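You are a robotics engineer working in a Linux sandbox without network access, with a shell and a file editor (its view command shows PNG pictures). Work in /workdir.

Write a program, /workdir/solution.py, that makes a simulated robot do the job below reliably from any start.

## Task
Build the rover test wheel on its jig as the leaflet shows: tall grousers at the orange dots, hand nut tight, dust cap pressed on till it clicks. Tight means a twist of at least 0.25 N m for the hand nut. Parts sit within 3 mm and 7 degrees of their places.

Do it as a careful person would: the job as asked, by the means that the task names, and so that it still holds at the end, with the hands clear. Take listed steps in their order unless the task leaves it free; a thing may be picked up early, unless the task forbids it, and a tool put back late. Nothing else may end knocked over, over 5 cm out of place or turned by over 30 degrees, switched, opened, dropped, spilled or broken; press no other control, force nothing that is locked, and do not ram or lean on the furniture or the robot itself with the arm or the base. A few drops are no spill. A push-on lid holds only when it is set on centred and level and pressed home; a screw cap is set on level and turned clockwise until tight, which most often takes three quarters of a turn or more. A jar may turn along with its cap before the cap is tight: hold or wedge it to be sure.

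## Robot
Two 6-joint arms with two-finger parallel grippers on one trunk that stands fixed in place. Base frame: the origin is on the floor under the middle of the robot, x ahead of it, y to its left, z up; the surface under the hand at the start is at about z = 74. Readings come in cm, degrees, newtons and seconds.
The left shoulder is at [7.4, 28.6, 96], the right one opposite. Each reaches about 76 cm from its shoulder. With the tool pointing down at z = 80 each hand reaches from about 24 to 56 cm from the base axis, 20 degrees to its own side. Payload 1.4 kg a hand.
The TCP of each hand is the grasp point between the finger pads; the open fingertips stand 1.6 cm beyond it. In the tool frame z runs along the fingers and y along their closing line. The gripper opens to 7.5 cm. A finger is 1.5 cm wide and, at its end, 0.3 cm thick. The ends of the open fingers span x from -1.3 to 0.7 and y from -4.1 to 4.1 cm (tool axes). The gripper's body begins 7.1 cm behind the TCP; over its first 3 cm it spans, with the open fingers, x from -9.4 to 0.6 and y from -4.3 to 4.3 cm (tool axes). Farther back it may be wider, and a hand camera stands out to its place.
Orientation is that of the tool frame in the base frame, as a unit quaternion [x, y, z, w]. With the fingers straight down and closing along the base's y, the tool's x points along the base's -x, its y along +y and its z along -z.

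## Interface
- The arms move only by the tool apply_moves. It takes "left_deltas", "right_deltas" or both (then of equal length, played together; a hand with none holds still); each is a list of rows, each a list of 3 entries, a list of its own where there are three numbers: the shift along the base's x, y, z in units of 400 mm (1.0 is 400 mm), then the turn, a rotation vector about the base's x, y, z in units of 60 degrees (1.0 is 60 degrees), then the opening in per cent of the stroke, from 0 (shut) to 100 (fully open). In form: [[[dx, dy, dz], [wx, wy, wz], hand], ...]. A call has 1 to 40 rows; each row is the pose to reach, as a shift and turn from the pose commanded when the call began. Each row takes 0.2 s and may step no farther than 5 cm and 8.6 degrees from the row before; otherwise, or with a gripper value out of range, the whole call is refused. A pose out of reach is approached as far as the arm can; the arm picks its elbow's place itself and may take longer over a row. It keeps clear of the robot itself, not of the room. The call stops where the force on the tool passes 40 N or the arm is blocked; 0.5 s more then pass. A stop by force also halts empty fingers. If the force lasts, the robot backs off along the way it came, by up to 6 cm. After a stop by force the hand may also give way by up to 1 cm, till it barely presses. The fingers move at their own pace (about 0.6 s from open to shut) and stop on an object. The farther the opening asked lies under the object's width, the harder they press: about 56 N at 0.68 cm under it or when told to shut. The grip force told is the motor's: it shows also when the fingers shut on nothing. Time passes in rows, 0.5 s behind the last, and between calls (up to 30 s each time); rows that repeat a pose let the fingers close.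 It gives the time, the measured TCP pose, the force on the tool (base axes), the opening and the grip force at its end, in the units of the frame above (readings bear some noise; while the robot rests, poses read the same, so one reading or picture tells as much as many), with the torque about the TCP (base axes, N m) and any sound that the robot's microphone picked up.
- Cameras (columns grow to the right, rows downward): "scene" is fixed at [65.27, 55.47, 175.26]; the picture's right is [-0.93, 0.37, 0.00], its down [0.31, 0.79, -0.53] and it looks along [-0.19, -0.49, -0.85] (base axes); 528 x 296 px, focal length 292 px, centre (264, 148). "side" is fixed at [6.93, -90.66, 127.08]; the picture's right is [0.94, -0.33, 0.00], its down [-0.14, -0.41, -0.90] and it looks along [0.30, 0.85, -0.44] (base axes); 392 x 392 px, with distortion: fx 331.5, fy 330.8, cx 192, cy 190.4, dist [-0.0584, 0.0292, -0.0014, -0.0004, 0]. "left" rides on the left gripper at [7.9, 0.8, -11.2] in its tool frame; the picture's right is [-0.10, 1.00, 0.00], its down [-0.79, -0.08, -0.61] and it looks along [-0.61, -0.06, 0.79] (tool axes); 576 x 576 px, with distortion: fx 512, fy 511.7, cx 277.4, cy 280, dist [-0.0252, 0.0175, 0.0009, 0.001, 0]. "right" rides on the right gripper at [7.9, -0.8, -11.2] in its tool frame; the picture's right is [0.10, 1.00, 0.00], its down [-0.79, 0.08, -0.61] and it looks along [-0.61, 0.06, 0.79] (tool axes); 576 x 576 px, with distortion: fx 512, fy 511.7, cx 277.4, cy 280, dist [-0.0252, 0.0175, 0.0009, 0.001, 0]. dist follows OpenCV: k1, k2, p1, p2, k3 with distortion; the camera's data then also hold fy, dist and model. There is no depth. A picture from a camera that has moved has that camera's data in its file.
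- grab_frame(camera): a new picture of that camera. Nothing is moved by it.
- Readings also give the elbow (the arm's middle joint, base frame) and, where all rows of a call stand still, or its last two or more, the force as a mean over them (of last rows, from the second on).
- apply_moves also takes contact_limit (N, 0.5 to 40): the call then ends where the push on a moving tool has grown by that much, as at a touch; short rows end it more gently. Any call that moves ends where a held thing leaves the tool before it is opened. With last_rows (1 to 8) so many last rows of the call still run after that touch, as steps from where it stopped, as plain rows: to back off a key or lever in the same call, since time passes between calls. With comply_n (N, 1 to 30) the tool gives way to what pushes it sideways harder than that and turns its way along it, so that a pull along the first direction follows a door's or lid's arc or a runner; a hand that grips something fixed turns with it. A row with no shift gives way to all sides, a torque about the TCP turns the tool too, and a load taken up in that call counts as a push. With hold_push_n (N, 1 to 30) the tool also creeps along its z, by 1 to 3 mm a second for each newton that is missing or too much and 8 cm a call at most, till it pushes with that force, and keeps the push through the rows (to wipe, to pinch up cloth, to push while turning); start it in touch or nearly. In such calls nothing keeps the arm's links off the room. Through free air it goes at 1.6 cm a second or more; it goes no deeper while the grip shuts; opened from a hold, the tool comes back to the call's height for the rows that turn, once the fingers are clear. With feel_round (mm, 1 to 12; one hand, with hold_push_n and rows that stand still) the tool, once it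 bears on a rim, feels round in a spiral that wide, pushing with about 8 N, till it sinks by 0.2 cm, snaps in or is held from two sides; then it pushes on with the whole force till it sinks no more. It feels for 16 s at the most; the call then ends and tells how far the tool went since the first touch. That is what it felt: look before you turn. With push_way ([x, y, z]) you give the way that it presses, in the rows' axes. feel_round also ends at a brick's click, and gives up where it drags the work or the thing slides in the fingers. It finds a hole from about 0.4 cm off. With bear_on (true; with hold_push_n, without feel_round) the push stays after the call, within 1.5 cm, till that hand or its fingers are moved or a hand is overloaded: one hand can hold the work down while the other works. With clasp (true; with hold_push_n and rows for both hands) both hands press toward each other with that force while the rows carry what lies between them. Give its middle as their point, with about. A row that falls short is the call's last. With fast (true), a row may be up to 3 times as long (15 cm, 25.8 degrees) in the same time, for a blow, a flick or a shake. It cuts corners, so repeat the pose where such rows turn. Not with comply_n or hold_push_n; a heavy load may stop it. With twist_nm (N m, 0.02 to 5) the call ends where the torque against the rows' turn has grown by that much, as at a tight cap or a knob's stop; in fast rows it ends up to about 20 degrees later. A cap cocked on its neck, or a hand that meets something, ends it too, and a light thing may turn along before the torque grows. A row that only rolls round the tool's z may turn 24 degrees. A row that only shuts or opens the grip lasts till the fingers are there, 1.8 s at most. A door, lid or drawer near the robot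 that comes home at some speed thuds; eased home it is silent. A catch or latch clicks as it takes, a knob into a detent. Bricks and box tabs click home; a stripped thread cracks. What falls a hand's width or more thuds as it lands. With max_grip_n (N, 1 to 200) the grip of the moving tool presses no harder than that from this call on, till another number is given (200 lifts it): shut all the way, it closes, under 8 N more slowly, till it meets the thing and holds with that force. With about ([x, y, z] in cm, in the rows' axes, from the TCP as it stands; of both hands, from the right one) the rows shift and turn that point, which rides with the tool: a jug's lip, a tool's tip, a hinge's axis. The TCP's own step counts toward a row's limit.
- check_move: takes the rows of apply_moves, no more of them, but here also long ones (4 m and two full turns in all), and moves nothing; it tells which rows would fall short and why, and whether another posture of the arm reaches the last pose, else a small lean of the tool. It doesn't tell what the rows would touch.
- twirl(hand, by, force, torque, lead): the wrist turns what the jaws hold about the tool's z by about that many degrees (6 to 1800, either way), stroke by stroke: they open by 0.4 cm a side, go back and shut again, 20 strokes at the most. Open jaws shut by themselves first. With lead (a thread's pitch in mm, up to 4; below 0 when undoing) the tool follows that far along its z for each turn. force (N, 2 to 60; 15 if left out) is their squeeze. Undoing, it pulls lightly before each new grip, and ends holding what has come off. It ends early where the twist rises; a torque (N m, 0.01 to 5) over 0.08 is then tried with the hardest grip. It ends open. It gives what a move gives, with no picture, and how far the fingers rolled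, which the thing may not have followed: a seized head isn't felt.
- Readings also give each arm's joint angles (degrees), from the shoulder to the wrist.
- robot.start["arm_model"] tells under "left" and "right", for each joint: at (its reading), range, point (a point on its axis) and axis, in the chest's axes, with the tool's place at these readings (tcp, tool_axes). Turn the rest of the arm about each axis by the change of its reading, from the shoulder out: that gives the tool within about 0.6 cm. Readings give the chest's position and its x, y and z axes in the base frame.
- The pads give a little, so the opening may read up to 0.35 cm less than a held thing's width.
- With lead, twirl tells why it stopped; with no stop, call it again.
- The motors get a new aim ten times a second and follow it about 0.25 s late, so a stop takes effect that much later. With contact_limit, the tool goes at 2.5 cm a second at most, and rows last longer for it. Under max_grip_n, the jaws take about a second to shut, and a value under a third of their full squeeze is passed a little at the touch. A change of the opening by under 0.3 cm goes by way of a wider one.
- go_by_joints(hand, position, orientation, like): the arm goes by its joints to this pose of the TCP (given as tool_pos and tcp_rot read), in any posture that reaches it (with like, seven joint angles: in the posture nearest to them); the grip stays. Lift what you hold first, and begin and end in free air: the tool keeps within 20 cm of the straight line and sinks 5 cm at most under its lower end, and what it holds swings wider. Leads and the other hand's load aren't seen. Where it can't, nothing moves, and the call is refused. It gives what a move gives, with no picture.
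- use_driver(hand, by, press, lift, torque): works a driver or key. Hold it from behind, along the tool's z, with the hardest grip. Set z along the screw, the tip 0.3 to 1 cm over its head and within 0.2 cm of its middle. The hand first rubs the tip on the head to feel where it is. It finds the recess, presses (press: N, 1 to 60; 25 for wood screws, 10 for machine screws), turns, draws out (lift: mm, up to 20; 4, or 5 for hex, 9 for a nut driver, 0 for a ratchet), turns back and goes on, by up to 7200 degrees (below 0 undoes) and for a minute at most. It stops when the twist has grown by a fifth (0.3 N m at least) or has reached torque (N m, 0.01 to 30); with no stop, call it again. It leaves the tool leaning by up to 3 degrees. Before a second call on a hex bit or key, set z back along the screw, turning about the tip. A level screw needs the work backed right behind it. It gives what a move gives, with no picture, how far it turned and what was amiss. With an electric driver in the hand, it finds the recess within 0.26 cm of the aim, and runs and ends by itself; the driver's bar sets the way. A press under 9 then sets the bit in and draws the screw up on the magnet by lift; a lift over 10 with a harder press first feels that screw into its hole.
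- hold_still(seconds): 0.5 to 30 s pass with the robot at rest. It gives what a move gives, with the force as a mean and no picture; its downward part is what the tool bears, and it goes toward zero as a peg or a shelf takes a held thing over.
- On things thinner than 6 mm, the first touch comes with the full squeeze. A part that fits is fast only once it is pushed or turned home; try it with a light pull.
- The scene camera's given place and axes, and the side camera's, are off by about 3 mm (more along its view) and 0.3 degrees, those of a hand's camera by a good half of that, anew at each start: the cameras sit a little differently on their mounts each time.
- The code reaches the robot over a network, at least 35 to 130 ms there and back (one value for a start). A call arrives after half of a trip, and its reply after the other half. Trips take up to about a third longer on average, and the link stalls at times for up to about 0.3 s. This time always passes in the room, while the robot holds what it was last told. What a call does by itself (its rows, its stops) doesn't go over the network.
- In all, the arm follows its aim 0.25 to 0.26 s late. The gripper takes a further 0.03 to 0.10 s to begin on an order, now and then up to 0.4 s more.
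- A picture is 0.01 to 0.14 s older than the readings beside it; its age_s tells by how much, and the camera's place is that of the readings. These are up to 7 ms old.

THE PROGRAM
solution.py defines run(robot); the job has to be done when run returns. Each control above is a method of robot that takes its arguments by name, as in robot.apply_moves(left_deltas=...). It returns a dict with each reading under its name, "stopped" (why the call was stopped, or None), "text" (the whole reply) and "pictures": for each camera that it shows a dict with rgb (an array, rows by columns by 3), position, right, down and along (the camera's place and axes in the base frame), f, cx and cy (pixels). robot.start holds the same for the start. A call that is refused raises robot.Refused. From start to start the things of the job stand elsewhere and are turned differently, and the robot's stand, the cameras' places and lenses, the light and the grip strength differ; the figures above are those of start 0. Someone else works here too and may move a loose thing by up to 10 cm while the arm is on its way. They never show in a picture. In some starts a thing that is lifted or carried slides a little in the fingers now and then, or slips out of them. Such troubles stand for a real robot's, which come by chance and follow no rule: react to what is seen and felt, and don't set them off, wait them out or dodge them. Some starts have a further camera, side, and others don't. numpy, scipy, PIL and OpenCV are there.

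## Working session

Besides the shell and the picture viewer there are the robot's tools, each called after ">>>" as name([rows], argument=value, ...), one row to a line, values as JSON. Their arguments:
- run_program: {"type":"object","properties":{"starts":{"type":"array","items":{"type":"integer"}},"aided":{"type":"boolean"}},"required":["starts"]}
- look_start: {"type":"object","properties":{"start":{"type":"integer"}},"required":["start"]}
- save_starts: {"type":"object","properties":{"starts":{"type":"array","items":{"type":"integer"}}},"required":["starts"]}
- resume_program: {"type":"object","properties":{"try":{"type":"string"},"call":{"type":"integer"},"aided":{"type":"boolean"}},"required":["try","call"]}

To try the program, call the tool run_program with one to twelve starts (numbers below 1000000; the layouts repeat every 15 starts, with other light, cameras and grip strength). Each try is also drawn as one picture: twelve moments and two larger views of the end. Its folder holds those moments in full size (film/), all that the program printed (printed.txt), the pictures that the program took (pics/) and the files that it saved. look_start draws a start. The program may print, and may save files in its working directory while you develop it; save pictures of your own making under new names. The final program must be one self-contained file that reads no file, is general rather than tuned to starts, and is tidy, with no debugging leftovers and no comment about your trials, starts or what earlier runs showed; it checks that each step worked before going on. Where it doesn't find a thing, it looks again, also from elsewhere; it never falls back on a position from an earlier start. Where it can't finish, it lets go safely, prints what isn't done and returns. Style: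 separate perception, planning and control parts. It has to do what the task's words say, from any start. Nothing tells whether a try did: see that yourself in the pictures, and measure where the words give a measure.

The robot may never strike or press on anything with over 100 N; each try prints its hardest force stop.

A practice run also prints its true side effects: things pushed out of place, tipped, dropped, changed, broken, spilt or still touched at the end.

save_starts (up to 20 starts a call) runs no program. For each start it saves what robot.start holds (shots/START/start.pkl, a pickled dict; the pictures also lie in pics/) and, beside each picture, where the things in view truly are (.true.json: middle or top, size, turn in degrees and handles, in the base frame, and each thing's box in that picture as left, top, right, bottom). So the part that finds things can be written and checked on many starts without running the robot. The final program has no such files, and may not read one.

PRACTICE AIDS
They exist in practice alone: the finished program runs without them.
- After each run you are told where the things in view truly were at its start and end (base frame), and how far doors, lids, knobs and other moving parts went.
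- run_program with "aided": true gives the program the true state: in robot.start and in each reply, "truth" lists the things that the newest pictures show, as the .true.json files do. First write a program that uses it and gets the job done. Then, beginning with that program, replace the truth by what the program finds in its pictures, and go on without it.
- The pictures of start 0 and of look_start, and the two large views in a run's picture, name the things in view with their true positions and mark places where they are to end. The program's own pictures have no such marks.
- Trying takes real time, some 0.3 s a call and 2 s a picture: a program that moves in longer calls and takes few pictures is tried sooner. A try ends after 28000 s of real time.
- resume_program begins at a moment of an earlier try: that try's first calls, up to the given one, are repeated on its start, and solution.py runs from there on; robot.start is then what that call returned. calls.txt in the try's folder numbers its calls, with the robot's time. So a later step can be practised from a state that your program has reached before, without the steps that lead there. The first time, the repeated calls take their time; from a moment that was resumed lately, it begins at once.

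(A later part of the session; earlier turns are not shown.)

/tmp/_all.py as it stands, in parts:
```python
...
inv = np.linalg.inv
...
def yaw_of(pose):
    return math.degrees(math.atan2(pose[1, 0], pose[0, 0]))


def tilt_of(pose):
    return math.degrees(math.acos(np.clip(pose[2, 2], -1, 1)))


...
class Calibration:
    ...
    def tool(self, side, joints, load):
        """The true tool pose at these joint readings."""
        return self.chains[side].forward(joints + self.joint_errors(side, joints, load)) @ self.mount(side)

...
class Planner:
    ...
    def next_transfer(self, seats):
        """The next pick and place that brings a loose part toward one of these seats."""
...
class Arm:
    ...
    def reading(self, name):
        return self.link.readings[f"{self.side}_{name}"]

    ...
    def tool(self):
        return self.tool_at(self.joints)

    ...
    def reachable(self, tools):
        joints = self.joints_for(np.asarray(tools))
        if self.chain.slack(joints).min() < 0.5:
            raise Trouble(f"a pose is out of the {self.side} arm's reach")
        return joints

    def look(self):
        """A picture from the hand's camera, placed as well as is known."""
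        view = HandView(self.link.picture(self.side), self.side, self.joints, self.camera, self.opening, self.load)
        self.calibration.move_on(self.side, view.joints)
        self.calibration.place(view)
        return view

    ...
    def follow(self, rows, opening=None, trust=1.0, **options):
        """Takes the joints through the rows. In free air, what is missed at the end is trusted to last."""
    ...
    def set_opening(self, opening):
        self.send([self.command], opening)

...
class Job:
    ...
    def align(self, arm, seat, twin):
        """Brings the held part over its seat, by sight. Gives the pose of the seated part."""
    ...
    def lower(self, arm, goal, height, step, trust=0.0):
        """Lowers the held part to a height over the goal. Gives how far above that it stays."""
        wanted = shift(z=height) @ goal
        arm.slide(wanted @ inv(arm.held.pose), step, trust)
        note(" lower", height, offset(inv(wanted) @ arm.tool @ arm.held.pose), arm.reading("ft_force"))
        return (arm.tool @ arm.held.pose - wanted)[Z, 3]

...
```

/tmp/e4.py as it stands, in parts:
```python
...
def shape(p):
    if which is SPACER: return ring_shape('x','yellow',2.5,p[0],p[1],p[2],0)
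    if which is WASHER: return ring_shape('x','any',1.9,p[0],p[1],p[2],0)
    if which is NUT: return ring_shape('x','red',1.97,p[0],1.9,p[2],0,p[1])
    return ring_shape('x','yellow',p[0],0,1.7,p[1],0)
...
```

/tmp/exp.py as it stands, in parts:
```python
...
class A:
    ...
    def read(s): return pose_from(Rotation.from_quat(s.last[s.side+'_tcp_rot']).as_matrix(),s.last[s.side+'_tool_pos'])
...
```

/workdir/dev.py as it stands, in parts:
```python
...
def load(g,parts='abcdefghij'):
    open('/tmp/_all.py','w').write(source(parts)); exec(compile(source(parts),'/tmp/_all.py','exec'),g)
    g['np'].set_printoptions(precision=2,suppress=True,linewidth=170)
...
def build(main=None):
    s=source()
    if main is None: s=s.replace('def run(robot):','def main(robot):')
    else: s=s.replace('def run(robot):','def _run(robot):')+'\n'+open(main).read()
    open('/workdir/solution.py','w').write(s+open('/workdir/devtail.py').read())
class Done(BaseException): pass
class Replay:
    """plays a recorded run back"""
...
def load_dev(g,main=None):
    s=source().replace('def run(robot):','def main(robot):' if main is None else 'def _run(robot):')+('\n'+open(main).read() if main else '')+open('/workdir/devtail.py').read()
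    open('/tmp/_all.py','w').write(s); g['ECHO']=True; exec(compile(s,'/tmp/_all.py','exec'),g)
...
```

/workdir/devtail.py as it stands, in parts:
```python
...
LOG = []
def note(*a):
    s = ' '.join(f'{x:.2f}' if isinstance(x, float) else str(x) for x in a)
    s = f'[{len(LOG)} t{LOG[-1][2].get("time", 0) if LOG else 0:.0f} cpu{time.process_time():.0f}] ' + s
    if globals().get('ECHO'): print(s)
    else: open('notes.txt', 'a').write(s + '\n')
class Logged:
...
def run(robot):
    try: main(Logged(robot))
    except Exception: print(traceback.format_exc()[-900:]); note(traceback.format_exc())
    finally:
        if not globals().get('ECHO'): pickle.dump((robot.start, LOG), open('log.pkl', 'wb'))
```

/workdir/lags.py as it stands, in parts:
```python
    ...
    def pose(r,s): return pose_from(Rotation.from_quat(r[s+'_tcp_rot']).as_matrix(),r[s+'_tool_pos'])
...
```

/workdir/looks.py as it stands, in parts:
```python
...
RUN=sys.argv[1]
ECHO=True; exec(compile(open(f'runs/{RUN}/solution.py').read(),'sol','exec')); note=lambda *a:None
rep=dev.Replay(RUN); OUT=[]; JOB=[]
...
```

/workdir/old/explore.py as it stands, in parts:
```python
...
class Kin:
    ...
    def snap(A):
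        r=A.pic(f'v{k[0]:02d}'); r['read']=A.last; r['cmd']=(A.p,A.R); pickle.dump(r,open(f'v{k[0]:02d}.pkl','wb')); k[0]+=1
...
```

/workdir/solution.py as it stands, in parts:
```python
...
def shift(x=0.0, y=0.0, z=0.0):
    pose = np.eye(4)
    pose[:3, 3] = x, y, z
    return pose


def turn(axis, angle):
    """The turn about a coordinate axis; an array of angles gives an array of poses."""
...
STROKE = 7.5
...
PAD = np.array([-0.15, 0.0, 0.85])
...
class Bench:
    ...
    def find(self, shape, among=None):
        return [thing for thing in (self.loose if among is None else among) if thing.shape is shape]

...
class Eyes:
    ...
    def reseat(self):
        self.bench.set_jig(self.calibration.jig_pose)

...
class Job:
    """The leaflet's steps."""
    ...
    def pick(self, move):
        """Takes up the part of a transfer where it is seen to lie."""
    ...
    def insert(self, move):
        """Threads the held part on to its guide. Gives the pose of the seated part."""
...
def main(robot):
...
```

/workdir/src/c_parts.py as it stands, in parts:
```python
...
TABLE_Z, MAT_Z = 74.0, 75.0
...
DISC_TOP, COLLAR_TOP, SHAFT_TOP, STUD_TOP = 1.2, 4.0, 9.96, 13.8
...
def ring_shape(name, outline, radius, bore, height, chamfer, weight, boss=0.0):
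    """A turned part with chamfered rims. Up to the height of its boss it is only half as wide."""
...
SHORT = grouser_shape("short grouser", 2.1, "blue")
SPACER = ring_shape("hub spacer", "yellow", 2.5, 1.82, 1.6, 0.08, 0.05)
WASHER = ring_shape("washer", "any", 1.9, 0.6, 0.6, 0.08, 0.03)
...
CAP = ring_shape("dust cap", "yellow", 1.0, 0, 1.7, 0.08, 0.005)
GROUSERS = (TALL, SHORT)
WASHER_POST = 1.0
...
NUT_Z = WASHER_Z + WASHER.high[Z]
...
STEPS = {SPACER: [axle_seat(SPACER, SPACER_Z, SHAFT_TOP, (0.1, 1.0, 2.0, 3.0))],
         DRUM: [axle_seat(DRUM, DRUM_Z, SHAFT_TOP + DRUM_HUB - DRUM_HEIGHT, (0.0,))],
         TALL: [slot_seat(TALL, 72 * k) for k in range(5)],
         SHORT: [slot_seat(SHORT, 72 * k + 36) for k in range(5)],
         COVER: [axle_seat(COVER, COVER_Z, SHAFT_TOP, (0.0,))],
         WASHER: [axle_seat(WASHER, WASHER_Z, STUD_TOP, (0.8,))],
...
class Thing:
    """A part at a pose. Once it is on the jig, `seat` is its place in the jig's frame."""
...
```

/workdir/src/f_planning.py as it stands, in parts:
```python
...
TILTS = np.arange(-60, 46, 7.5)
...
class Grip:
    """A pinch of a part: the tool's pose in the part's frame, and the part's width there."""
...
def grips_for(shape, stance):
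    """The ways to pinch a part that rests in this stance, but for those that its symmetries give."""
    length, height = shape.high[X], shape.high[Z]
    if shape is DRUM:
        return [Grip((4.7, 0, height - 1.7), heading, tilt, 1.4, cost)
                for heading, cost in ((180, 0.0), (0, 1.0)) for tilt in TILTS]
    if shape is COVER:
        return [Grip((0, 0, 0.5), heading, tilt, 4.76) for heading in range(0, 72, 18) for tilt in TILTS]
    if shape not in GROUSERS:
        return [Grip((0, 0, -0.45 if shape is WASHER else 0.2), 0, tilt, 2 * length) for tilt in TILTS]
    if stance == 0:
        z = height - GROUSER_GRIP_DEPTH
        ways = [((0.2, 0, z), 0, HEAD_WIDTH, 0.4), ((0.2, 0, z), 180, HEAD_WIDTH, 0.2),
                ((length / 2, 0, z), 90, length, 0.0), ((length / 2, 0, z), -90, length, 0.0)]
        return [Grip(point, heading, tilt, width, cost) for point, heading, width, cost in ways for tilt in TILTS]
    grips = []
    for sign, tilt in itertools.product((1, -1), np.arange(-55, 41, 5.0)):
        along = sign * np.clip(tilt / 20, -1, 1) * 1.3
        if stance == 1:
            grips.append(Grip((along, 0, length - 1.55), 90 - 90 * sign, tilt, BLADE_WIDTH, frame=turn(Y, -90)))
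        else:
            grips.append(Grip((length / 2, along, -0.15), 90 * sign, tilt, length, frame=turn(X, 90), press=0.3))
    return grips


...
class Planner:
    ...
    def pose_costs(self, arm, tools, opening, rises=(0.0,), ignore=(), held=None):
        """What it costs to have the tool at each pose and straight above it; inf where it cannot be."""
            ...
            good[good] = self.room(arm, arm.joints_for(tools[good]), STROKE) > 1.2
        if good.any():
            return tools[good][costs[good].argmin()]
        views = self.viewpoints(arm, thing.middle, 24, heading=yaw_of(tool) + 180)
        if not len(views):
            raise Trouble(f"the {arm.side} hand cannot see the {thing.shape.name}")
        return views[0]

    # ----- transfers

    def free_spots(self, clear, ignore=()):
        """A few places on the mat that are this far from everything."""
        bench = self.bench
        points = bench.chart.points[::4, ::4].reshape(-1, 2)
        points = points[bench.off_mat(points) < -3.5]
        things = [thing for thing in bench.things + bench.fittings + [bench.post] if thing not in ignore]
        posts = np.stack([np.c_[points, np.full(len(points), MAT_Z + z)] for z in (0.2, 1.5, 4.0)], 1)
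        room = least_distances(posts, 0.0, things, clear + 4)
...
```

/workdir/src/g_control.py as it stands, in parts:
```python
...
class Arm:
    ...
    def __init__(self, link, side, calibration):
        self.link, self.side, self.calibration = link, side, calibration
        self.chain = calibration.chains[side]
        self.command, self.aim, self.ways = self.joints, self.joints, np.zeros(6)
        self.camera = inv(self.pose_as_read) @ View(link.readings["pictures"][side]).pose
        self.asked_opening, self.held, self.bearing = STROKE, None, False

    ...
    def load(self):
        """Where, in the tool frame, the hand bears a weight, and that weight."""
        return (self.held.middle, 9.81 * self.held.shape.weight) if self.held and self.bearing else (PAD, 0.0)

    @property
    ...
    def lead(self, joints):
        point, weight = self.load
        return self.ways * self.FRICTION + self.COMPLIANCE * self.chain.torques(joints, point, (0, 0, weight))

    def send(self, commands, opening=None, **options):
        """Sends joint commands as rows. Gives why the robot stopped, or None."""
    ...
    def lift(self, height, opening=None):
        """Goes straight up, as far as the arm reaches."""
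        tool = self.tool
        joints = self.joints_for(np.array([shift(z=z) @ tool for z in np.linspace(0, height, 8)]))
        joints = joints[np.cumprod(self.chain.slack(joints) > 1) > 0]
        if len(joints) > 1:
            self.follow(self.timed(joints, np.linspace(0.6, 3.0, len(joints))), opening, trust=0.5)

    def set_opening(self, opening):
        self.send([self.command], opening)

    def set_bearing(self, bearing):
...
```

```bash
cd /workdir; python - <<'EOF'
p='src/c_parts.py'; s=open(p).read()
old=s[s.index('SPACER = ring_shape'):s.index('GROUSERS = ')]
new='''SPACER = ring_shape("hub spacer", "yellow", 2.5, 1.815, 1.6, 0.03, 0.05)
WASHER = ring_shape("washer", "any", 1.9, 0.68, 0.6, 0.045, 0.03)
NUT = ring_shape("hand nut", "red", 1.97, 0.53, 1.9, 0.035, 0.03, boss=0.55)
CAP = ring_shape("dust cap", "yellow", 1.0, 0, 1.7, 0.12, 0.005)
'''
s=s.replace(old,new); open(p,'w').write(s)

p='src/f_planning.py'; s=open(p).read()
s=s.replace('''        return [Grip((0, 0, -0.45 if shape is WASHER else 0.2), 0, tilt, 2 * length) for tilt in TILTS]''',
'''        return [Grip((0, 0, {WASHER: -0.45, NUT: 0.45}.get(shape, 0.2)), 0, tilt, 2 * length) for tilt in TILTS]''')
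s=s.replace('''    # ----- transfers
''','''    def stroke(self, arm, tool, opening, heights):
        """The longest clockwise turn about the axle for a hand that has this pose on the nut.

        Gives the nut's yaws at its start and its end.
        """
        yaws = np.arange(0, 360, 4.0)
        tools = shift(*self.bench.jig.pose[:2, 3], MAT_Z) @ turn(Z, yaws) @ tool
        free = np.isfinite(self.pose_costs(arm, tools, opening, heights, [self.bench.jig, *self.bench.find(NUT, self.bench.mounted)]))
        runs = [np.cumprod(np.roll(free, -k - 1)[::-1]).sum() for k in range(len(yaws))]
        return yaws[np.argmax(runs)], yaws[np.argmax(runs)] - 4.0 * (max(runs) - 1)

    # ----- transfers
''')
open(p,'w').write(s)

p='src/g_control.py'; s=open(p).read()
s=s.replace("self.asked_opening, self.held, self.bearing = STROKE, None, False","self.asked_opening, self.held, self.bearing, self.pressing = STROKE, None, False, 0.0")
s=s.replace('''        """Where, in the tool frame, the hand bears a weight, and that weight."""
        return (self.held.middle, 9.81 * self.held.shape.weight) if self.held and self.bearing else (PAD, 0.0)
''','''        """Where, in the tool frame, the hand bears a weight, and that weight less what it presses down with."""
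        if not self.held:
            return PAD, -self.pressing
        return self.held.middle, 9.81 * self.held.shape.weight * self.bearing - self.pressing
''')
open(p,'w').write(s)

s=open('devtail.py').read()
s=s.replace("def run(robot):","""SNAPS = {}
def snapshot(job):
    th = lambda t: t and (t.shape.name, t.pose.copy(), t.seat)
    c, b = job.calibration, job.bench
    SNAPS[len(LOG)] = dict(cal=(c.state.copy(), c.covariance.copy(), dict(c.seen_at)), mounted=[th(t) for t in b.mounted], loose=[th(t) for t in b.loose],
        empty={s.name: [STEPS[s].index(x) for x in v] for s, v in job.empty.items()},
        arms=[(a.command, a.aim, a.ways, a.camera, a.asked_opening, th(a.held), a.bearing) for a in job.arms])
def resumed(robot, run, call):
    start, _ = pickle.load(open(f'/workdir/runs/{run}/log.pkl', 'rb')); snap = pickle.load(open(f'/workdir/runs/{run}/snaps.pkl', 'rb'))[call]
    now, robot.start = robot.start, start
    job = Job(robot); job.link.readings.update(now)
    S = {s.name: s for s in STEPS}; T = lambda t: t and Thing(S[t[0]], t[1].copy(), t[2])
    c, b = job.calibration, job.bench
    c.state, c.covariance, c.seen_at = snap['cal']
    b.mounted, b.loose = [T(t) for t in snap['mounted']], [T(t) for t in snap['loose']]
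    job.eyes.reseat(); job.empty = {S[n]: [STEPS[S[n]][k] for k in v] for n, v in snap['empty'].items()}
    for a, v in zip(job.arms, snap['arms']):
        a.command, a.aim, a.ways, a.camera, a.asked_opening, held, a.bearing = v; a.held = T(held)
    return job
def hooked(pick):
    def call(job, move):
        snapshot(job); note('snap', len(LOG)); r = pick(job, move); snapshot(job); return r
    return call
Job.pick = hooked(Job.pick)
def run(robot):""")
s=s.replace("pickle.dump((robot.start, LOG), open('log.pkl', 'wb'))","pickle.dump((logged.start, LOG), open('log.pkl', 'wb')); pickle.dump(SNAPS, open('snaps.pkl', 'wb'))")
s=s.replace("    try: main(Logged(robot))","    logged = Logged(robot)\n    try: main(logged)")
open('devtail.py','w').write(s)
EOF
cat > snap.py <<'EOF'
import dev,sys,warnings,pickle
warnings.simplefilter('ignore')
RUN=sys.argv[1]
ECHO=True; exec(compile(open(f'runs/{RUN}/solution.py').read(),'sol','exec'))
t=open('devtail.py').read(); exec(t[t.index('SNAPS = {}'):t.index('def run(robot)')]); note=lambda *a:None
try: main(Logged(dev.Replay(RUN)))
except (dev.Done,Trouble): pass
pickle.dump(SNAPS,open(f'runs/{RUN}/snaps.pkl','wb')); print(RUN,list(SNAPS))
EOF
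(python snap.py 011_start4; python snap.py 011_start2) & (python snap.py 011_start0; python snap.py 011_start6); wait
cat > /tmp/e5.py <<'EOF'
import sys; sys.path.insert(0,'/workdir')
import dev; dev.load_dev(globals())
for run in ('011_start2','011_start6'):
    call=max(pickle.load(open(f'/workdir/runs/{run}/snaps.pkl','rb')))
    class R: pass
    r=R(); r.start=pickle.load(open(f'/workdir/runs/{run}/log.pkl','rb'))[1][call-1][2]; r.start['pictures']={}
    job=resumed(r,run,call); print(run,call,job.bench.jig.pose[:3,3])
    for arm in job.arms:
        print(arm.side,[(float(t),int(np.subtract(*job.planner.stroke(arm,g.pose,5.2,(NUT_Z,STUD_TOP))))) for t,g in zip(TILTS,grips_for(NUT,0))])
EOF
python /tmp/e5.py
```

```text
011_start0 [34, 39, 46, 51, 59, 64, 73, 78, 88, 93, 102, 107, 115, 121, 130, 135]
011_start4 [34, 39, 48, 53, 61, 66, 74, 80, 88, 94, 109, 114, 124, 130, 142, 148]
011_start2 [34, 39, 48, 53, 61, 67, 75, 80, 90, 95]
011_start6 [34, 38, 43, 50, 55, 63, 69, 77, 82, 97, 102]
011_start2 95 [55.05 -7.01 75.  ]
left [(-60.0, 112), (-52.5, 96), (-45.0, 80), (-37.5, 32), (-30.0, -4), (-22.5, -4), (-15.0, -4), (-7.5, -4), (0.0, -4), (7.5, -4), (15.0, -4), (22.5, -4), (30.0, -4), (37.5, -4), (45.0, -4)]
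right [(-60.0, 140), (-52.5, 140), (-45.0, 132), (-37.5, 124), (-30.0, 108), (-22.5, 60), (-15.0, -4), (-7.5, -4), (0.0, -4), (7.5, -4), (15.0, 4), (22.5, 8), (30.0, 16), (37.5, 16), (45.0, 16)]
011_start6 102 [46.42  3.76 75.  ]
left [(-60.0, 156), (-52.5, 160), (-45.0, 164), (-37.5, 164), (-30.0, 164), (-22.5, 172), (-15.0, 172), (-7.5, 160), (0.0, 24), (7.5, 28), (15.0, 28), (22.5, 28), (30.0, 28), (37.5, 28), (45.0, 28)]
right [(-60.0, 148), (-52.5, 148), (-45.0, 144), (-37.5, 140), (-30.0, 132), (-22.5, 108), (-15.0, -4), (-7.5, -4), (0.0, -4), (7.5, 0), (15.0, 12), (22.5, 16), (30.0, 20), (37.5, 24), (45.0, 20)]
```

```bash
cd /workdir; cat > /tmp/m.py <<'EOF'
def tell(job,arm,what,look=True):
    tr=''
    if look:
        arm.look(); tr=[(t['centre'],t['yaw'],t['tilt']) for t in job.link.readings.get('truth',[]) if t['name'] in('hand nut','thick washer')]
    nut=inv(job.bench.jig.pose)@arm.tool@arm.held.pose
    note(what,'nut',nut[:3,3],'yaw %.0f tilt %.1f'%(yaw_of(nut),tilt_of(nut)),'lag',arm.command-arm.joints-arm.ways*arm.FRICTION,'T',arm.reading('ft_torque'),'w',arm.opening,tr)
def main(robot):
    job=resumed(robot,'011_start6',102); arm=[a for a in job.arms if a.held][0]; seat=STEPS[NUT][0]
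    hand=inv(arm.held.pose); hi,lo=job.planner.stroke(arm,hand,5.2,(NUT_Z,STUD_TOP+.7)); note(arm.side,hi,lo,tilt_of(hand))
    hi-=4; lo+=4
    twin=turn(Z,hi-yaw_of(job.bench.jig.pose))
    goal=job.align(arm,seat,twin); tell(job,arm,'hover')
    job.lower(arm,goal,seat.entry-.8,.4); tell(job,arm,'low')
    job.lower(arm,goal,seat.entry-1.3,.4); tell(job,arm,'lower')
    axis=shift(*goal[:3,3])
    def at(z,yaw): return axis@shift(z=z)@turn(Z,yaw)@inv(arm.held.pose)
    def height(): return (arm.tool@arm.held.pose-goal)[2,3]
    for k in range(5):
        z=height()
        for a,b in ((hi,(hi+lo)/2),((hi+lo)/2,lo)):
            arm.follow(list(arm.reachable([at(z-.6,y) for y in np.linspace(a,b,12)])),trust=0); tell(job,arm,'turned',b==lo)
        z=height()
        arm.follow(list(arm.reachable([at(z,lo)]*2)),trust=0); arm.set_opening(5.4); tell(job,arm,'open')
        arm.follow(list(arm.reachable([at(z,y) for y in np.linspace(lo,hi,22)])),trust=.5); tell(job,arm,'back',False)
        arm.set_opening(0); tell(job,arm,'shut',False)
EOF
python -c "import dev; dev.build('/tmp/m.py')"
```

```text
(no output)
```

>>> resume_program(try="011_start6", call=102, aided=true)

```text
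start 6: the program ran to its end; ended at 312 s after 51 calls; force stops 0; side effects: wheel nut is still touched; picture: runs/012_start6/film.png
truly, at the start (base frame, cm): hub spacer middle [30.1, 40.7, 75.8], turned 11.0 degrees; wheel drum middle [47.0, 37.7, 78.0], turned -90.0 degrees; tall grouser middle [27.7, 11.7, 77.8], turned -1.0 degrees; short grouser middle [31.0, -4.4, 77.8], turned 8.0 degrees; tall grouser middle [35.4, 22.1, 77.8], turned 31.0 degrees; short grouser middle [29.2, -10.8, 77.8], turned -12.0 degrees; tall grouser middle [24.6, 24.2, 77.8], turned -113.0 degrees; short grouser middle [38.3, -17.8, 77.8], turned 114.0 degrees; tall grouser middle [34.8, 33.1, 77.8], turned -140.0 degrees; short grouser middle [34.7, -23.7, 77.8], turned -115.0 degrees; tall grouser middle [29.2, 35.2, 77.8], turned -180.0 degrees; short grouser middle [29.8, -26.6, 77.8], turned -134.0 degrees; wheel cover middle [45.2, -40.2, 75.8], turned -37.0 degrees; thick washer middle [53.0, -15.3, 76.3], turned -90.0 degrees; hand nut middle [46.4, -19.5, 75.9], turned 143.0 degrees; dust cap middle [41.1, 18.0, 75.8], turned 179.0 degrees
truly, at the end (base frame, cm): hub spacer middle [45.6, 3.2, 79.8], turned 7.0 degrees; wheel drum middle [45.5, 3.2, 80.6], turned -162.0 degrees; tall grouser middle [27.8, 11.7, 77.8], turned -1.0 degrees; short grouser middle [31.0, -4.4, 77.8], turned 8.0 degrees; tall grouser middle [35.4, 22.1, 77.8], turned 31.0 degrees; short grouser middle [29.2, -10.8, 77.8], turned -12.0 degrees; tall grouser middle [24.6, 24.2, 77.8], turned -113.0 degrees; short grouser middle [38.3, -17.8, 77.8], turned 114.0 degrees; tall grouser middle [34.8, 33.1, 77.8], turned -140.0 degrees; short grouser middle [34.7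, -23.7, 77.8], turned -115.0 degrees; tall grouser middle [29.2, 35.2, 77.8], turned -180.0 degrees; short grouser middle [29.8, -26.6, 77.8], turned -134.0 degrees; wheel cover middle [45.5, 3.3, 84.4], turned -18.0 degrees; thick washer middle [45.4, 3.2, 85.5], turned -75.0 degrees; hand nut middle [45.5, 3.2, 87.5], turned 101.0 degrees; dust cap middle [41.1, 18.0, 75.8], turned 179.0 degrees
```

```bash
cd /workdir; cat runs/012_start6/notes.txt; ls runs/012_start6/pics | head -40
```

```text
[0 t0 cpu1] right 92.00 -12.00 157.50
[2 t230 cpu1]  look (0.97, 149.0) [-0.14 -0.   -0.06 -0.12  0.69 -0.18] wheel cover
[2 t230 cpu1]   err [-0.14 -0.03 -0.04 -0.12  0.4  -0.35] q [-0.01 -0.37  0.77 -0.5   0.25  0.18]
[4 t232 cpu1]  look (0.96, 148.0) [-0.    0.    0.    0.05 -0.   -0.24] wheel cover
[4 t232 cpu1]   err [-0.16 -0.03  0.01 -0.05  0.05 -0.18] q [-0.1  -0.44  0.81 -0.3  -0.04 -0.21]
[5 t235 cpu1]   err [-0.1  -0.04 -0.05 -0.13  0.3  -0.11] q [ 0.01 -0.03  0.11 -0.   -0.34  0.04]
[6 t237 cpu1]   err [-0.04  0.02 -0.04  0.   -0.03  0.  ] q [-0.03 -0.33  0.74 -0.4   0.03 -0.03]
[7 t237 cpu1] hover nut [-0.02 -0.04 14.46] yaw 87 tilt 0.0 lag [ 0.01  0.03 -0.35  0.12  0.03  0.02] T [-0.07, -0.03, 0.01] w 3.80 [([45.4, 3.2, 85.5], -75.0, 0), ([45.5, 3.2, 90.3], -138.0, 0)]
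[8 t239 cpu1]  lower 2.20 [ 0.04  0.05  0.65 -0.2  -0.26 -0.03] [-8.1, -5.5, -1.3]
[9 t239 cpu1] low nut [-0.05  0.04 13.65] yaw 87 tilt 0.3 lag [-0.05  0.26  0.69 -0.79 -0.01 -0.09] T [0.1, -0.08, 0.07] w 3.80 [([45.4, 3.2, 85.5], -75.0, 0), ([45.5, 3.3, 89.6], -138.0, 0)]
[10 t240 cpu1]  lower 1.70 [ 0.06  0.04  0.65 -0.17 -0.27 -0.11] [0.9, 0.3, 0.0]
[11 t240 cpu1] lower nut [-0.05  0.06 13.15] yaw 87 tilt 0.3 lag [-0.05  0.23  0.74 -0.8  -0.02 -0.18] T [-0.07, 0.02, 0.01] w 3.80 [([45.4, 3.2, 85.5], -75.0, 0), ([45.5, 3.3, 89.1], -138.0, 0)]
[12 t243 cpu1] turned nut [ 0.05 -0.05 12.56] yaw 40 tilt 0.2 lag [ 0.08  0.12 -0.48  0.28 -0.07  0.23] T [0.05, -0.06, 0.07] w 3.80 
[14 t246 cpu1] turned nut [-0.02 -0.03 12.54] yaw -8 tilt 0.3 lag [-0.1   0.09 -0.48  0.21  0.25  0.11] T [0.12, -0.02, 0.09] w 3.80 [([45.4, 3.2, 85.5], -75.0, 0), ([45.5, 3.2, 88.5], 126.0, 1)]
[17 t248 cpu2] open nut [ 0.02 -0.02 12.49] yaw -8 tilt 0.3 lag [-0.05  0.11 -0.6   0.43  0.15  0.28] T [-0.01, 0.01, 0.0] w 5.41 [([45.4, 3.2, 85.5], -75.0, 0), ([45.5, 3.2, 87.6], 126.0, 0)]
[18 t253 cpu2] back nut [ 0.07 -0.05 12.71] yaw 87 tilt 0.2 lag [ 0.07  0.02 -0.11  0.01 -0.02 -0.02] T [0.02, -0.09, -0.06] w 5.41 
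[19 t254 cpu2] shut nut [ 0.08  0.04 12.78] yaw 87 tilt 0.2 lag [ 0.03 -0.59  1.21 -0.84 -0.14  0.11] T [0.15, -0.4, -0.06] w 3.83 
[20 t257 cpu2] turned nut [ 0.11  0.16 12.79] yaw 40 tilt 0.8 lag [-0.03  0.51  0.02  0.07 -0.26  0.75] T [-0.09, 0.11, 0.07] w 3.83 
[22 t260 cpu2] turned nut [ 0.2  -0.06 12.72] yaw -8 tilt 1.0 lag [-0.08  0.4   0.05  0.06  0.61  0.86] T [-0.26, 0.03, 0.11] w 3.83 [([45.4, 3.2, 85.5], -75.0, 0), ([45.5, 3.2, 87.6], 31.0, 0)]
[25 t262 cpu2] open nut [ 0.19 -0.02 12.85] yaw -9 tilt 0.7 lag [-0.1  -0.88  1.64 -1.05  0.68  0.01] T [-0.04, -0.05, 0.05] w 5.45 [([45.4, 3.2, 85.5], -75.0, 0), ([45.5, 3.2, 87.6], 31.0, 0)]
[26 t267 cpu2] back nut [-0.1   0.07 12.8 ] yaw 88 tilt 0.3 lag [-0.04  0.23 -0.62  0.32 -0.02  0.03] T [0.08, 0.01, -0.05] w 5.45 
[27 t269 cpu2] shut nut [ 0.05  0.09 12.87] yaw 88 tilt 0.4 lag [ 0.04 -0.2   0.32 -0.11 -0.04  0.1 ] T [0.05, -0.1, -0.02] w 3.89 
[28 t272 cpu2] turned nut [ 0.12  0.15 12.84] yaw 40 tilt 0.8 lag [-0.09  0.38  0.19 -0.06  0.04  0.38] T [-0.08, -0.17, 0.11] w 3.89 
[30 t275 cpu2] turned nut [ 0.28 -0.1  12.82] yaw -8 tilt 1.0 lag [-0.05 -0.06  0.95 -0.53  0.76  0.88] T [-0.34, -0.05, 0.11] w 3.89 [([45.4, 3.2, 85.5], -75.0, 0), ([45.5, 3.2, 87.5], -64.0, 0)]
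[33 t277 cpu2] open nut [ 0.18 -0.07 12.75] yaw -8 tilt 0.8 lag [-0.1  -0.1  -0.33  0.44  0.74  0.3 ] T [-0.08, 0.0, 0.04] w 5.38 [([45.4, 3.2, 85.5], -75.0, 0), ([45.5, 3.2, 87.5], -65.0, 0)]
[34 t282 cpu2] back nut [ 0.01  0.04 12.93] yaw 87 tilt 0.3 lag [-0.01  0.2  -0.53  0.33  0.05 -0.11] T [-0.02, 0.05, -0.08] w 5.38 
[35 t283 cpu2] shut nut [ 0.11  0.05 12.88] yaw 88 tilt 0.2 lag [ 0.08 -0.77  1.24 -0.79 -0.13  0.42] T [0.07, -0.28, -0.01] w 3.86 
[36 t286 cpu2] turned nut [ 0.11  0.13 12.87] yaw 40 tilt 0.7 lag [-0.08  0.29  0.43 -0.32 -0.12  0.95] T [-0.18, 0.04, 0.11] w 3.86 
[38 t289 cpu2] turned nut [ 0.27 -0.15 12.86] yaw -8 tilt 1.0 lag [ 0.01  0.28  0.37 -0.12  0.63  1.3 ] T [-0.51, 0.07, 0.11] w 3.86 [([45.4, 3.2, 85.5], -75.0, 0), ([45.5, 3.2, 87.5], -160.0, 0)]
[41 t291 cpu2] open nut [ 0.16 -0.03 12.9 ] yaw -8 tilt 0.7 lag [-0.09 -0.55  0.81 -0.4   0.55  0.39] T [0.0, -0.04, 0.0] w 5.38 [([45.4, 3.2, 85.5], -75.0, 0), ([45.5, 3.2, 87.5], -161.0, 0)]
[42 t296 cpu2] back nut [-0.04 -0.14 12.87] yaw 88 tilt 0.2 lag [ 0.08 -0.09 -0.06 -0.2  -0.09  0.19] T [0.01, -0.03, -0.08] w 5.38 
[43 t298 cpu2] shut nut [ 0.06 -0.21 12.87] yaw 88 tilt 0.5 lag [-0.01 -0.45  0.68 -0.67  0.5   0.26] T [-0.04, -0.12, -0.06] w 3.76 
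[44 t300 cpu2] turned nut [-0.09 -0.09 12.88] yaw 40 tilt 0.3 lag [-0.04  0.16  0.86 -1.4   0.02  0.61] T [-0.26, -0.05, 0.14] w 3.76 
[46 t304 cpu2] turned nut [ 0.01 -0.12 12.83] yaw -7 tilt 0.8 lag [-0.12  0.58 -0.18 -0.1   0.36  1.57] T [-0.49, 0.21, 0.12] w 3.76 [([45.4, 3.2, 85.5], -75.0, 0), ([45.5, 3.2, 87.5], 100.0, 0)]
[49 t306 cpu2] open nut [ 0.05 -0.03 13.01] yaw -9 tilt 0.6 lag [-0.16 -0.26  0.59 -0.54  0.59  0.08] T [-0.02, -0.02, 0.01] w 5.35 [([45.4, 3.2, 85.5], -75.0, 0), ([45.5, 3.2, 87.5], 98.0, 0)]
[50 t311 cpu2] back nut [-0.03  0.03 12.84] yaw 88 tilt 0.3 lag [-0.05 -0.45  0.63 -0.54  0.12  0.04] T [0.05, -0.02, -0.05] w 5.35 
[51 t312 cpu2] shut nut [ 0.06 -0.   12.87] yaw 87 tilt 0.0 lag [ 0.09  0.04 -0.27  0.2  -0.04  0.03] T [-0.14, 0.06, 0.02] w 3.76 
128_right.json
128_right.png
131_right.json
131_right.png
134_right.json
134_right.png
136_right.json
136_right.png
138_right.json
138_right.png
142_right.json
142_right.png
145_right.json
145_right.png
151_right.json
151_right.png
154_right.json
154_right.png
160_right.json
160_right.png
163_right.json
163_right.png
168_right.json
168_right.png
172_right.json
172_right.png
177_right.json
177_right.png
181_right.json
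181_right.png
```

```bash
cd /workdir; python - <<'EOF'
p='src/g_control.py'; s=open(p).read()
s=s.replace('''    def set_opening(self, opening):
        self.send([self.command], opening)
''','''    def set_opening(self, opening, **options):
        self.send([self.command], opening, **options)

    def press(self, force):
        """Presses the held part straight down with a force, or stops pressing."""
        commands = []
        for self.pressing in np.linspace(self.pressing, force, 2 + int(abs(force - self.pressing) / 2))[1:]:
            commands.append(self.aim + self.lead(self.aim))
        return self.send(commands)
''')
open(p,'w').write(s)
EOF
cat > /tmp/m.py <<'EOF'
def tell(job,arm,what,look=True,name='hand nut'):
    tr=[]
    if look:
        arm.look(); tr=[(t['centre'],t['yaw'],t['tilt']) for t in job.link.readings.get('truth',[]) if t['name']==name]
    nut=inv(job.bench.jig.pose)@arm.tool@arm.held.pose
    note(what,nut[:3,3],'yaw %.0f tilt %.1f'%(yaw_of(nut),tilt_of(nut)),'lag',arm.command-arm.joints-arm.ways*arm.FRICTION,'T',arm.reading('ft_torque'),'F',arm.reading('ft_force'),'w',arm.opening,arm.reading('grip_force'),tr)
    return tr
def main(robot):
    job=resumed(robot,'011_start6',102); arm=[a for a in job.arms if a.held][0]; seat=STEPS[NUT][0]
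    hand=inv(arm.held.pose); hi,lo=job.planner.stroke(arm,hand,5.2,(NUT_Z,STUD_TOP+.7))
    hi-=2; lo+=2
    twin=turn(Z,hi-yaw_of(job.bench.jig.pose))
    goal=job.align(arm,seat,twin)
    job.lower(arm,goal,seat.entry-1,.4)
    job.lower(arm,goal,0.,.4); tell(job,arm,'lower')
    axis=shift(*goal[:3,3]); arm.held.pose=shift(z=0)@arm.held.pose
    def at(z,yaw): return axis@shift(z=z)@turn(Z,yaw)@inv(arm.held.pose)
    z=.85; stops=0
    for k in range(36):
        try: arm.follow(list(arm.reachable([at(z-.5,y) for y in np.linspace(hi,lo,14)])),trust=0,twist_nm=.4)
        except Trouble as t: stops+=1
        tr=tell(job,arm,'turned',k%2==0 or stops)
        if tr: z=tr[0][0][2]-86.75
        if stops>=3: break
        now=yaw_of(arm.tool@arm.held.pose)
        arm.follow(list(arm.reachable([at(z,now)]*2)),trust=0); arm.set_opening(5.4)
        arm.follow(list(arm.reachable([at(z+.25,y) for y in np.linspace(now,hi,14)])),trust=.5)
        arm.set_opening(0,max_grip_n=15)
        if k<3 or stops: tell(job,arm,'shut',False)
    arm.set_opening(5.4,max_grip_n=200); arm.held=None; arm.lift(6)
    job.bench.mounted.append(Thing(NUT,job.bench.jig.pose@seat.pose,seat.pose)); job.empty[NUT].remove(seat)
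    seat=STEPS[CAP][0]; move=job.planner.next_transfer(job.empty[CAP]); job.pick(move); arm=move.arm
    note(arm.side,tilt_of(move.put))
    goal=job.align(arm,seat,move.put@inv(move.grip.pose)); tell(job,arm,'hover',name='dust cap')
    job.lower(arm,goal,0.,.3); tell(job,arm,'lower',name='dust cap')
    arm.aim=arm.joints
    for f in (4,8,12,16,20,25,30):
        arm.press(f); tell(job,arm,f'press {f}',name='dust cap')
        if 'click' in job.link.readings['text'] or 'click' in LOG[-2][2]['text']: note(LOG[-2][2]['text'],list(LOG[-2][2])); break
    arm.press(0); tell(job,arm,'off',name='dust cap'); arm.set_opening(3.5); arm.held=None; arm.lift(5); arm.look()
EOF
python -c "import dev; dev.build('/tmp/m.py')"
```

```text
(no output)
```

>>> resume_program(try="011_start6", call=102, aided=true)

```text
start 6: the program ran to its end; ended at 635 s after 206 calls; force stops 0; side effects: none; picture: runs/013_start6/film.png
truly, at the start (base frame, cm): hub spacer middle [30.1, 40.7, 75.8], turned 11.0 degrees; wheel drum middle [47.0, 37.7, 78.0], turned -90.0 degrees; tall grouser middle [27.7, 11.7, 77.8], turned -1.0 degrees; short grouser middle [31.0, -4.4, 77.8], turned 8.0 degrees; tall grouser middle [35.4, 22.1, 77.8], turned 31.0 degrees; short grouser middle [29.2, -10.8, 77.8], turned -12.0 degrees; tall grouser middle [24.6, 24.2, 77.8], turned -113.0 degrees; short grouser middle [38.3, -17.8, 77.8], turned 114.0 degrees; tall grouser middle [34.8, 33.1, 77.8], turned -140.0 degrees; short grouser middle [34.7, -23.7, 77.8], turned -115.0 degrees; tall grouser middle [29.2, 35.2, 77.8], turned -180.0 degrees; short grouser middle [29.8, -26.6, 77.8], turned -134.0 degrees; wheel cover middle [45.2, -40.2, 75.8], turned -37.0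 degrees; thick washer middle [53.0, -15.3, 76.3], turned -90.0 degrees; hand nut middle [46.4, -19.5, 75.9], turned 143.0 degrees; dust cap middle [41.1, 18.0, 75.8], turned 179.0 degrees
truly, at the end (base frame, cm): hub spacer middle [45.5, 3.2, 79.8], turned 6.0 degrees; wheel drum middle [45.5, 3.2, 80.6], turned -164.0 degrees; tall grouser middle [27.8, 11.8, 77.8], turned -1.0 degrees; short grouser middle [31.0, -4.4, 77.8], turned 8.0 degrees; tall grouser middle [35.4, 22.1, 77.8], turned 31.0 degrees; short grouser middle [29.2, -10.8, 77.8], turned -12.0 degrees; tall grouser middle [24.6, 24.2, 77.8], turned -113.0 degrees; short grouser middle [38.3, -17.8, 77.8], turned 114.0 degrees; tall grouser middle [34.8, 33.1, 77.8], turned -140.0 degrees; short grouser middle [34.7, -23.7, 77.8], turned -115.0 degrees; tall grouser middle [29.2, 35.2, 77.8], turned -180.0 degrees; short grouser middle [29.8, -26.6, 77.8], turned -134.0 degrees; wheel cover middle [45.5, 3.2, 84.4], turned -20.0 degrees; thick washer middle [45.4, 3.2, 85.5], turned -81.0 degrees; hand nut middle [45.5, 3.2, 86.7], turned 158.0 degrees; dust cap middle [41.1, 18.0, 75.8], turned 179.0 degrees
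Traceback (most recent call last):
  File "solution.py", line 2113, in run
    try: main(logged)
         ~~~~^^^^^^^^
  File "solution.py", line 2048, in main
    arm.follow(list(arm.reachable([at(z,now)]*2)),trust=0); arm.set_opening(5.4)
    ~~~~~~~~~~^^^^^^^^^^^^^^^^^^^^^^^^^^^^^^^^^^^^^^^^^^^^
  File "solution.py", line 1741, in follow
    raise Trouble(f"the {self.side} arm was stopped: {stopped}")
<run_path>.Trouble: the right arm was stopped: stopped in row 1 (right hand): the held thing left the tool; the commanded pose is now the measured one
```

```bash
cd /workdir; cat runs/013_start6/notes.txt | cut -c1-230
```

```text
[2 t230 cpu1]  look (0.94, 148.0) [-0.18  0.    0.12 -0.03 -0.03 -0.28] wheel cover
[2 t230 cpu1]   err [-0.31 -0.11  0.06  0.05 -0.12 -0.56] q [-0.11 -0.01  0.2  -0.11  0.17  0.13]
[4 t232 cpu1]  look (0.96, 150.0) [-0.   -0.    0.   -0.03  0.04 -0.18] wheel cover
[4 t232 cpu1]   err [-0.07  0.09 -0.01 -0.12  0.06 -0.03] q [ 0.05 -0.85  1.67 -0.81 -0.05 -0.13]
[5 t235 cpu1]   err [-0.08 -0.    0.06 -0.04 -0.02 -0.01] q [-0.07 -0.42  0.68 -0.27  0.   -0.06]
[6 t237 cpu1]   err [ 0.09  0.07  0.07  0.02 -0.27  0.09] q [ 0.04 -0.43  0.72 -0.44  0.24  0.01]
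[7 t240 cpu1]   err [-0.05  0.02 -0.01 -0.04  0.22 -0.34] q [ 0.06 -0.23  0.46 -0.23 -0.28  0.36]
[8 t241 cpu1]  lower 2.00 [ 0.03  0.05  0.49 -0.28 -0.27  0.03] [1.0, 0.6, -0.1]
[9 t243 cpu1]  lower 0.00 [ 0.01  0.04  0.88 -0.3  -0.51 -0.2 ] [6.1, 3.2, 4.1]
[10 t243 cpu1] lower [-0.04  0.01 11.68] yaw 89 tilt 0.6 lag [ 0.04  0.92 -0.09 -0.4  -0.14 -0.22] T [-0.19, 0.46, 0.07] F [6.1, 3.2, 4.1] w 3.83 52.20 [([45.5, 3.2, 87.6], -141.0, 0)]
[12 t247 cpu1] turned [ 0.03  0.   11.63] yaw -10 tilt 0.7 lag [-0.23 -0.14  1.03 -0.93  0.57  0.57] T [-0.09, 0.05, 0.13] F [-7.2, -8.7, -1.6] w 3.83 51.80 [([45.5, 3.2, 87.6], 120.0, 0)]
[16 t254 cpu1] shut [ 0.03  0.11 12.  ] yaw 90 tilt 0.6 lag [ 0.11  0.16 -0.68  0.65 -0.34  0.2 ] T [-0.04, 0.11, 0.01] F [3.2, 2.2, 2.1] w 3.96 9.70 []
[17 t258 cpu1] turned [ 0.28 -0.02 11.98] yaw -10 tilt 1.0 lag [-0.01  0.47  0.57 -0.26  0.49  0.79] T [-0.17, 0.16, 0.09] F [4.8, 4.6, 2.7] w 3.96 8.80 []
[21 t265 cpu1] shut [ 0.05  0.09 11.86] yaw 90 tilt 0.1 lag [ 0.03 -1.09  1.63 -1.16 -0.15  0.31] T [-0.04, 0.07, -0.03] F [2.2, 1.0, 0.1] w 3.89 12.30 []
[23 t269 cpu2] turned [ 0.25  0.   11.77] yaw -10 tilt 0.7 lag [ 0.05  0.1   0.84 -0.43  0.22  0.67] T [0.27, -0.1, 0.08] F [-9.1, -11.2, 0.3] w 3.89 12.20 [([45.5, 3.2, 87.5], -80.0, 0)]
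[27 t276 cpu2] shut [ 0.08 -0.02 11.45] yaw 89 tilt 0.1 lag [ 0.08 -0.2  -0.59  0.54 -0.    0.11] T [-0.07, -0.05, -0.03] F [-2.6, -2.4, 0.7] w 3.89 13.60 []
[28 t280 cpu2] turned [ 0.17 -0.01 11.39] yaw -10 tilt 0.4 lag [ 0.01 -0.45  1.32 -0.86  0.21  0.67] T [-0.01, -0.03, 0.11] F [-6.1, -6.4, 0.1] w 3.89 13.30 []
[34 t291 cpu2] turned [ 0.2   0.   11.75] yaw -10 tilt 0.8 lag [-0.05  0.25  0.72 -0.44  0.37  0.94] T [-0.04, 0.1, 0.14] F [3.9, 2.6, 1.8] w 3.93 13.70 [([45.5, 3.2, 87.4], 83.0, 0)]
[39 t302 cpu2] turned [ 0.24 -0.11 11.62] yaw -10 tilt 0.7 lag [ 0.16  0.64 -0.08  0.09  0.11  0.91] T [-0.15, 0.04, 0.12] F [2.5, 0.1, 1.2] w 3.89 13.60 []
[45 t313 cpu2] turned [ 0.24 -0.06 11.52] yaw -10 tilt 0.5 lag [ 0.12  0.2   0.56 -0.26  0.1   0.96] T [-0.04, -0.01, 0.11] F [5.0, 4.8, 2.1] w 3.86 12.80 [([45.5, 3.2, 87.3], -115.0, 0)]
[50 t323 cpu2] turned [ 0.28 -0.01 11.49] yaw -10 tilt 1.2 lag [-0.05  0.94 -0.8   0.91  0.56  1.03] T [-0.13, 0.05, 0.12] F [4.3, 4.9, 1.2] w 3.93 13.30 []
[56 t334 cpu2] turned [ 0.36 -0.16 11.37] yaw -10 tilt 0.8 lag [0.21 0.27 0.29 0.02 0.33 0.97] T [0.04, -0.06, 0.1] F [-9.6, -11.0, -0.8] w 3.93 14.20 [([45.5, 3.2, 87.3], 47.0, 0)]
[61 t345 cpu2] turned [ 0.21 -0.04 11.34] yaw -10 tilt 0.4 lag [ 0.09 -0.33  1.42 -0.93  0.07  1.  ] T [-0.11, 0.06, 0.1] F [-6.1, -5.9, 0.3] w 3.86 10.70 []
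[67 t357 cpu2] turned [ 0.24 -0.08 11.58] yaw -10 tilt 0.8 lag [ 0.08  0.54  0.23 -0.11  0.26  1.08] T [-0.14, 0.0, 0.07] F [2.4, 2.6, 2.3] w 3.89 12.00 [([45.5, 3.2, 87.2], -152.0, 0)]
[72 t367 cpu2] turned [ 0.44 -0.16 11.3 ] yaw -10 tilt 0.8 lag [ 0.24 -0.11  1.05 -0.49  0.46  0.64] T [-0.05, 0.06, 0.03] F [8.6, 5.8, 3.8] w 3.93 13.90 []
[78 t378 cpu2] turned [ 0.25 -0.02 11.4 ] yaw -10 tilt 0.5 lag [ 0.05 -0.26  1.63 -1.11  0.3   0.64] T [-0.12, 0.16, 0.08] F [5.3, 3.5, 2.2] w 3.86 10.90 [([45.5, 3.2, 87.1], 8.0, 0)]
[83 t389 cpu2] turned [ 0.39 -0.09 11.4 ] yaw -10 tilt 1.1 lag [ 0.04  0.25  0.79 -0.31  0.7   0.97] T [-0.12, -0.04, 0.12] F [5.7, 5.2, 3.4] w 3.89 12.80 []
[89 t400 cpu2] turned [ 0.32 -0.16 11.29] yaw -10 tilt 0.9 lag [ 0.12  0.37  0.37 -0.17  0.53  0.88] T [-0.18, 0.02, 0.11] F [0.2, -0.2, 2.5] w 3.93 14.00 [([45.5, 3.2, 87.0], 170.0, 0)]
[94 t411 cpu2] turned [ 0.3  -0.16 10.96] yaw -10 tilt 0.5 lag [0.22 0.2  0.19 0.03 0.17 0.94] T [-0.04, -0.01, 0.13] F [-10.0, -9.3, -0.8] w 3.89 13.20 []
[100 t422 cpu2] turned [ 0.07 -0.07 10.99] yaw -10 tilt 0.3 lag [ 0.13  0.53 -0.3   0.1  -0.24  0.92] T [-0.1, -0.03, 0.09] F [-5.4, -5.8, 0.5] w 3.86 12.50 [([45.5, 3.2, 86.9], -27.0, 0)]
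[105 t434 cpu2] turned [ 0.18 -0.05 11.06] yaw -10 tilt 1.0 lag [-0.08  0.78 -0.5   0.36  0.59  0.59] T [0.13, -0.13, 0.11] F [-9.3, -10.3, -0.8] w 3.93 13.90 []
[111 t444 cpu2] turned [ 0.25 -0.09 10.86] yaw -10 tilt 0.4 lag [ 0.14 -0.42  1.41 -0.97  0.2   0.56] T [0.07, -0.07, 0.1] F [-10.2, -9.8, -0.6] w 3.93 13.60 [([45.5, 3.2, 86.8], 134.0, 0)]
[116 t455 cpu2] turned [ 0.21 -0.04 10.91] yaw -10 tilt 0.4 lag [ 0.17  0.16  0.62 -0.38 -0.14  0.85] T [-0.07, 0.01, 0.12] F [-6.6, -7.5, -0.4] w 3.86 11.30 []
[122 t465 cpu3] turned [ 0.22 -0.01 10.95] yaw -10 tilt 0.9 lag [-0.01  0.72 -0.41  0.49  0.28  1.02] T [-0.12, 0.0, 0.12] F [-4.9, -5.3, -0.5] w 3.93 13.20 [([45.5, 3.2, 86.8], -63.0, 0)]
[127 t476 cpu3] turned [ 0.09 -0.   11.02] yaw -9 tilt 0.5 lag [ 0.06  0.84 -0.43  0.43 -0.36  2.2 ] T [0.03, -0.02, 0.35] F [-8.5, -9.3, -0.1] w 3.93 13.10 []
[133 t486 cpu3] turned [-0.13 -0.01 10.87] yaw -9 tilt 0.3 lag [ 0.03  0.42  0.15 -0.41 -0.69  2.04] T [0.07, -0.03, 0.27] F [-5.8, -7.6, 0.0] w 3.93 14.00 [([45.5, 3.2, 86.7], 179.0, 0)]
[138 t498 cpu3] turned [ 1.2  -0.17 10.92] yaw -11 tilt 2.3 lag [0.5  0.12 0.61 1.23 1.21 0.96] T [0.15, -0.06, 0.18] F [-6.9, -9.2, -1.0] w 3.80 14.20 []
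[144 t510 cpu3] turned [ 1.02 -0.12 10.89] yaw -11 tilt 2.1 lag [0.37 0.05 0.73 0.86 1.14 0.78] T [-0.06, 0.1, 0.15] F [9.9, 7.4, 2.6] w 3.86 9.90 [([45.5, 3.2, 86.7], 175.0, 0)]
[149 t520 cpu3] turned [-0.12 -0.01 10.75] yaw -9 tilt 0.2 lag [-0.08  0.63 -0.36  0.02 -0.33  1.98] T [0.02, -0.02, 0.34] F [-8.2, -5.3, -0.5] w 3.96 15.70 []
[155 t532 cpu3] turned [ 0.06  0.02 10.63] yaw -9 tilt 0.5 lag [-0.08  0.01  0.53 -0.32  0.05  1.53] T [0.04, 0.01, 0.33] F [-7.5, -8.9, -0.9] w 3.96 15.30 [([45.5, 3.2, 86.7], 168.0, 0)]
[160 t543 cpu3] turned [ 2.11 -0.31 11.05] yaw -11 tilt 3.9 lag [ 0.94 -0.15  1.08  2.3   2.13  0.89] T [0.07, -0.06, 0.09] F [3.4, -0.3, -0.5] w 3.00 0.80 []
[166 t554 cpu3] turned [ 0.12 -0.08 10.44] yaw -9 tilt 0.1 lag [ 0.19  0.02  0.11  0.11 -0.44  1.88] T [0.0, -0.02, 0.34] F [-8.4, -9.5, -0.8] w 3.96 15.70 [([45.5, 3.2, 86.7], 167.0, 0)]
[171 t566 cpu3] turned [ 0.25 -0.11 10.84] yaw -9 tilt 0.4 lag [ 0.18 -0.05  1.1  -0.62 -0.14  2.17] T [0.14, -0.04, 0.37] F [2.1, 1.2, 1.6] w 3.93 13.50 []
[177 t577 cpu3] turned [ 0.2  -0.06 10.54] yaw -9 tilt 0.5 lag [ 0.11 -0.31  0.93 -0.35 -0.13  2.18] T [0.14, -0.07, 0.29] F [-8.0, -8.2, 0.4] w 3.89 14.20 [([45.5, 3.2, 86.7], 163.0, 0)]
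[182 t588 cpu3] turned [ 0.22 -0.   10.7 ] yaw -9 tilt 0.6 lag [ 0.04 -0.69  2.01 -1.14 -0.05  2.23] T [-0.05, 0.1, 0.24] F [-3.6, -4.6, 0.5] w 3.89 15.10 []
[188 t599 cpu3] turned [-0.44  0.07 10.82] yaw -8 tilt 0.6 lag [-0.25  0.65 -0.14 -0.62 -0.76  2.18] T [0.11, 0.07, 0.46] F [1.2, -0.3, 0.3] w 3.89 13.00 [([45.5, 3.2, 86.7], 160.0, 0)]
[193 t611 cpu3] turned [-0.32 -0.03 10.86] yaw -9 tilt 0.6 lag [-0.12  0.26  0.69 -1.27 -0.59  1.83] T [0.18, 0.0, 0.39] F [-8.5, -8.8, -0.2] w 3.86 13.20 []
[199 t622 cpu3] turned [ 0.35  0.01 10.63] yaw -9 tilt 0.8 lag [ 0.14  0.49 -0.5   1.09 -0.1   2.11] T [-0.11, 0.06, 0.29] F [5.7, 4.6, 1.4] w 3.86 12.60 [([45.5, 3.2, 86.7], 158.0, 0)]
[204 t634 cpu3] STOP stopped in row 14 (right hand): the held thing left the tool; the commanded pose is now the measured one []
[205 t634 cpu3] turned [ 2.9  -0.7  11.31] yaw -13 tilt 5.4 lag [-0.15 -0.38  0.25 -0.25  0.3  -0.17] T [-0.03, -0.03, -0.04] F [6.7, 6.8, 1.1] w 0.49 0.10 [([45.5, 3.2, 86.7], 158.0, 0)]
[206 t635 cpu3] STOP stopped in row 1 (right hand): the held thing left the tool; the commanded pose is now the measured one []
[206 t635 cpu3] Traceback (most recent call last):
  File "solution.py", line 2113, in run
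    try: main(logged)
         ~~~~^^^^^^^^
  File "solution.py", line 2048, in main
    arm.follow(list(arm.reachable([at(z,now)]*2)),trust=0); arm.set_opening(5.4)
    ~~~~~~~~~~^^^^^^^^^^^^^^^^^^^^^^^^^^^^^^^^^^^^^^^^^^^^
  File "solution.py", line 1741, in follow
    raise Trouble(f"the {self.side} arm was stopped: {stopped}")
<run_path>.Trouble: the right arm was stopped: stopped in row 1 (right hand): the held thing left the tool; the commanded pose is now the measured one
```

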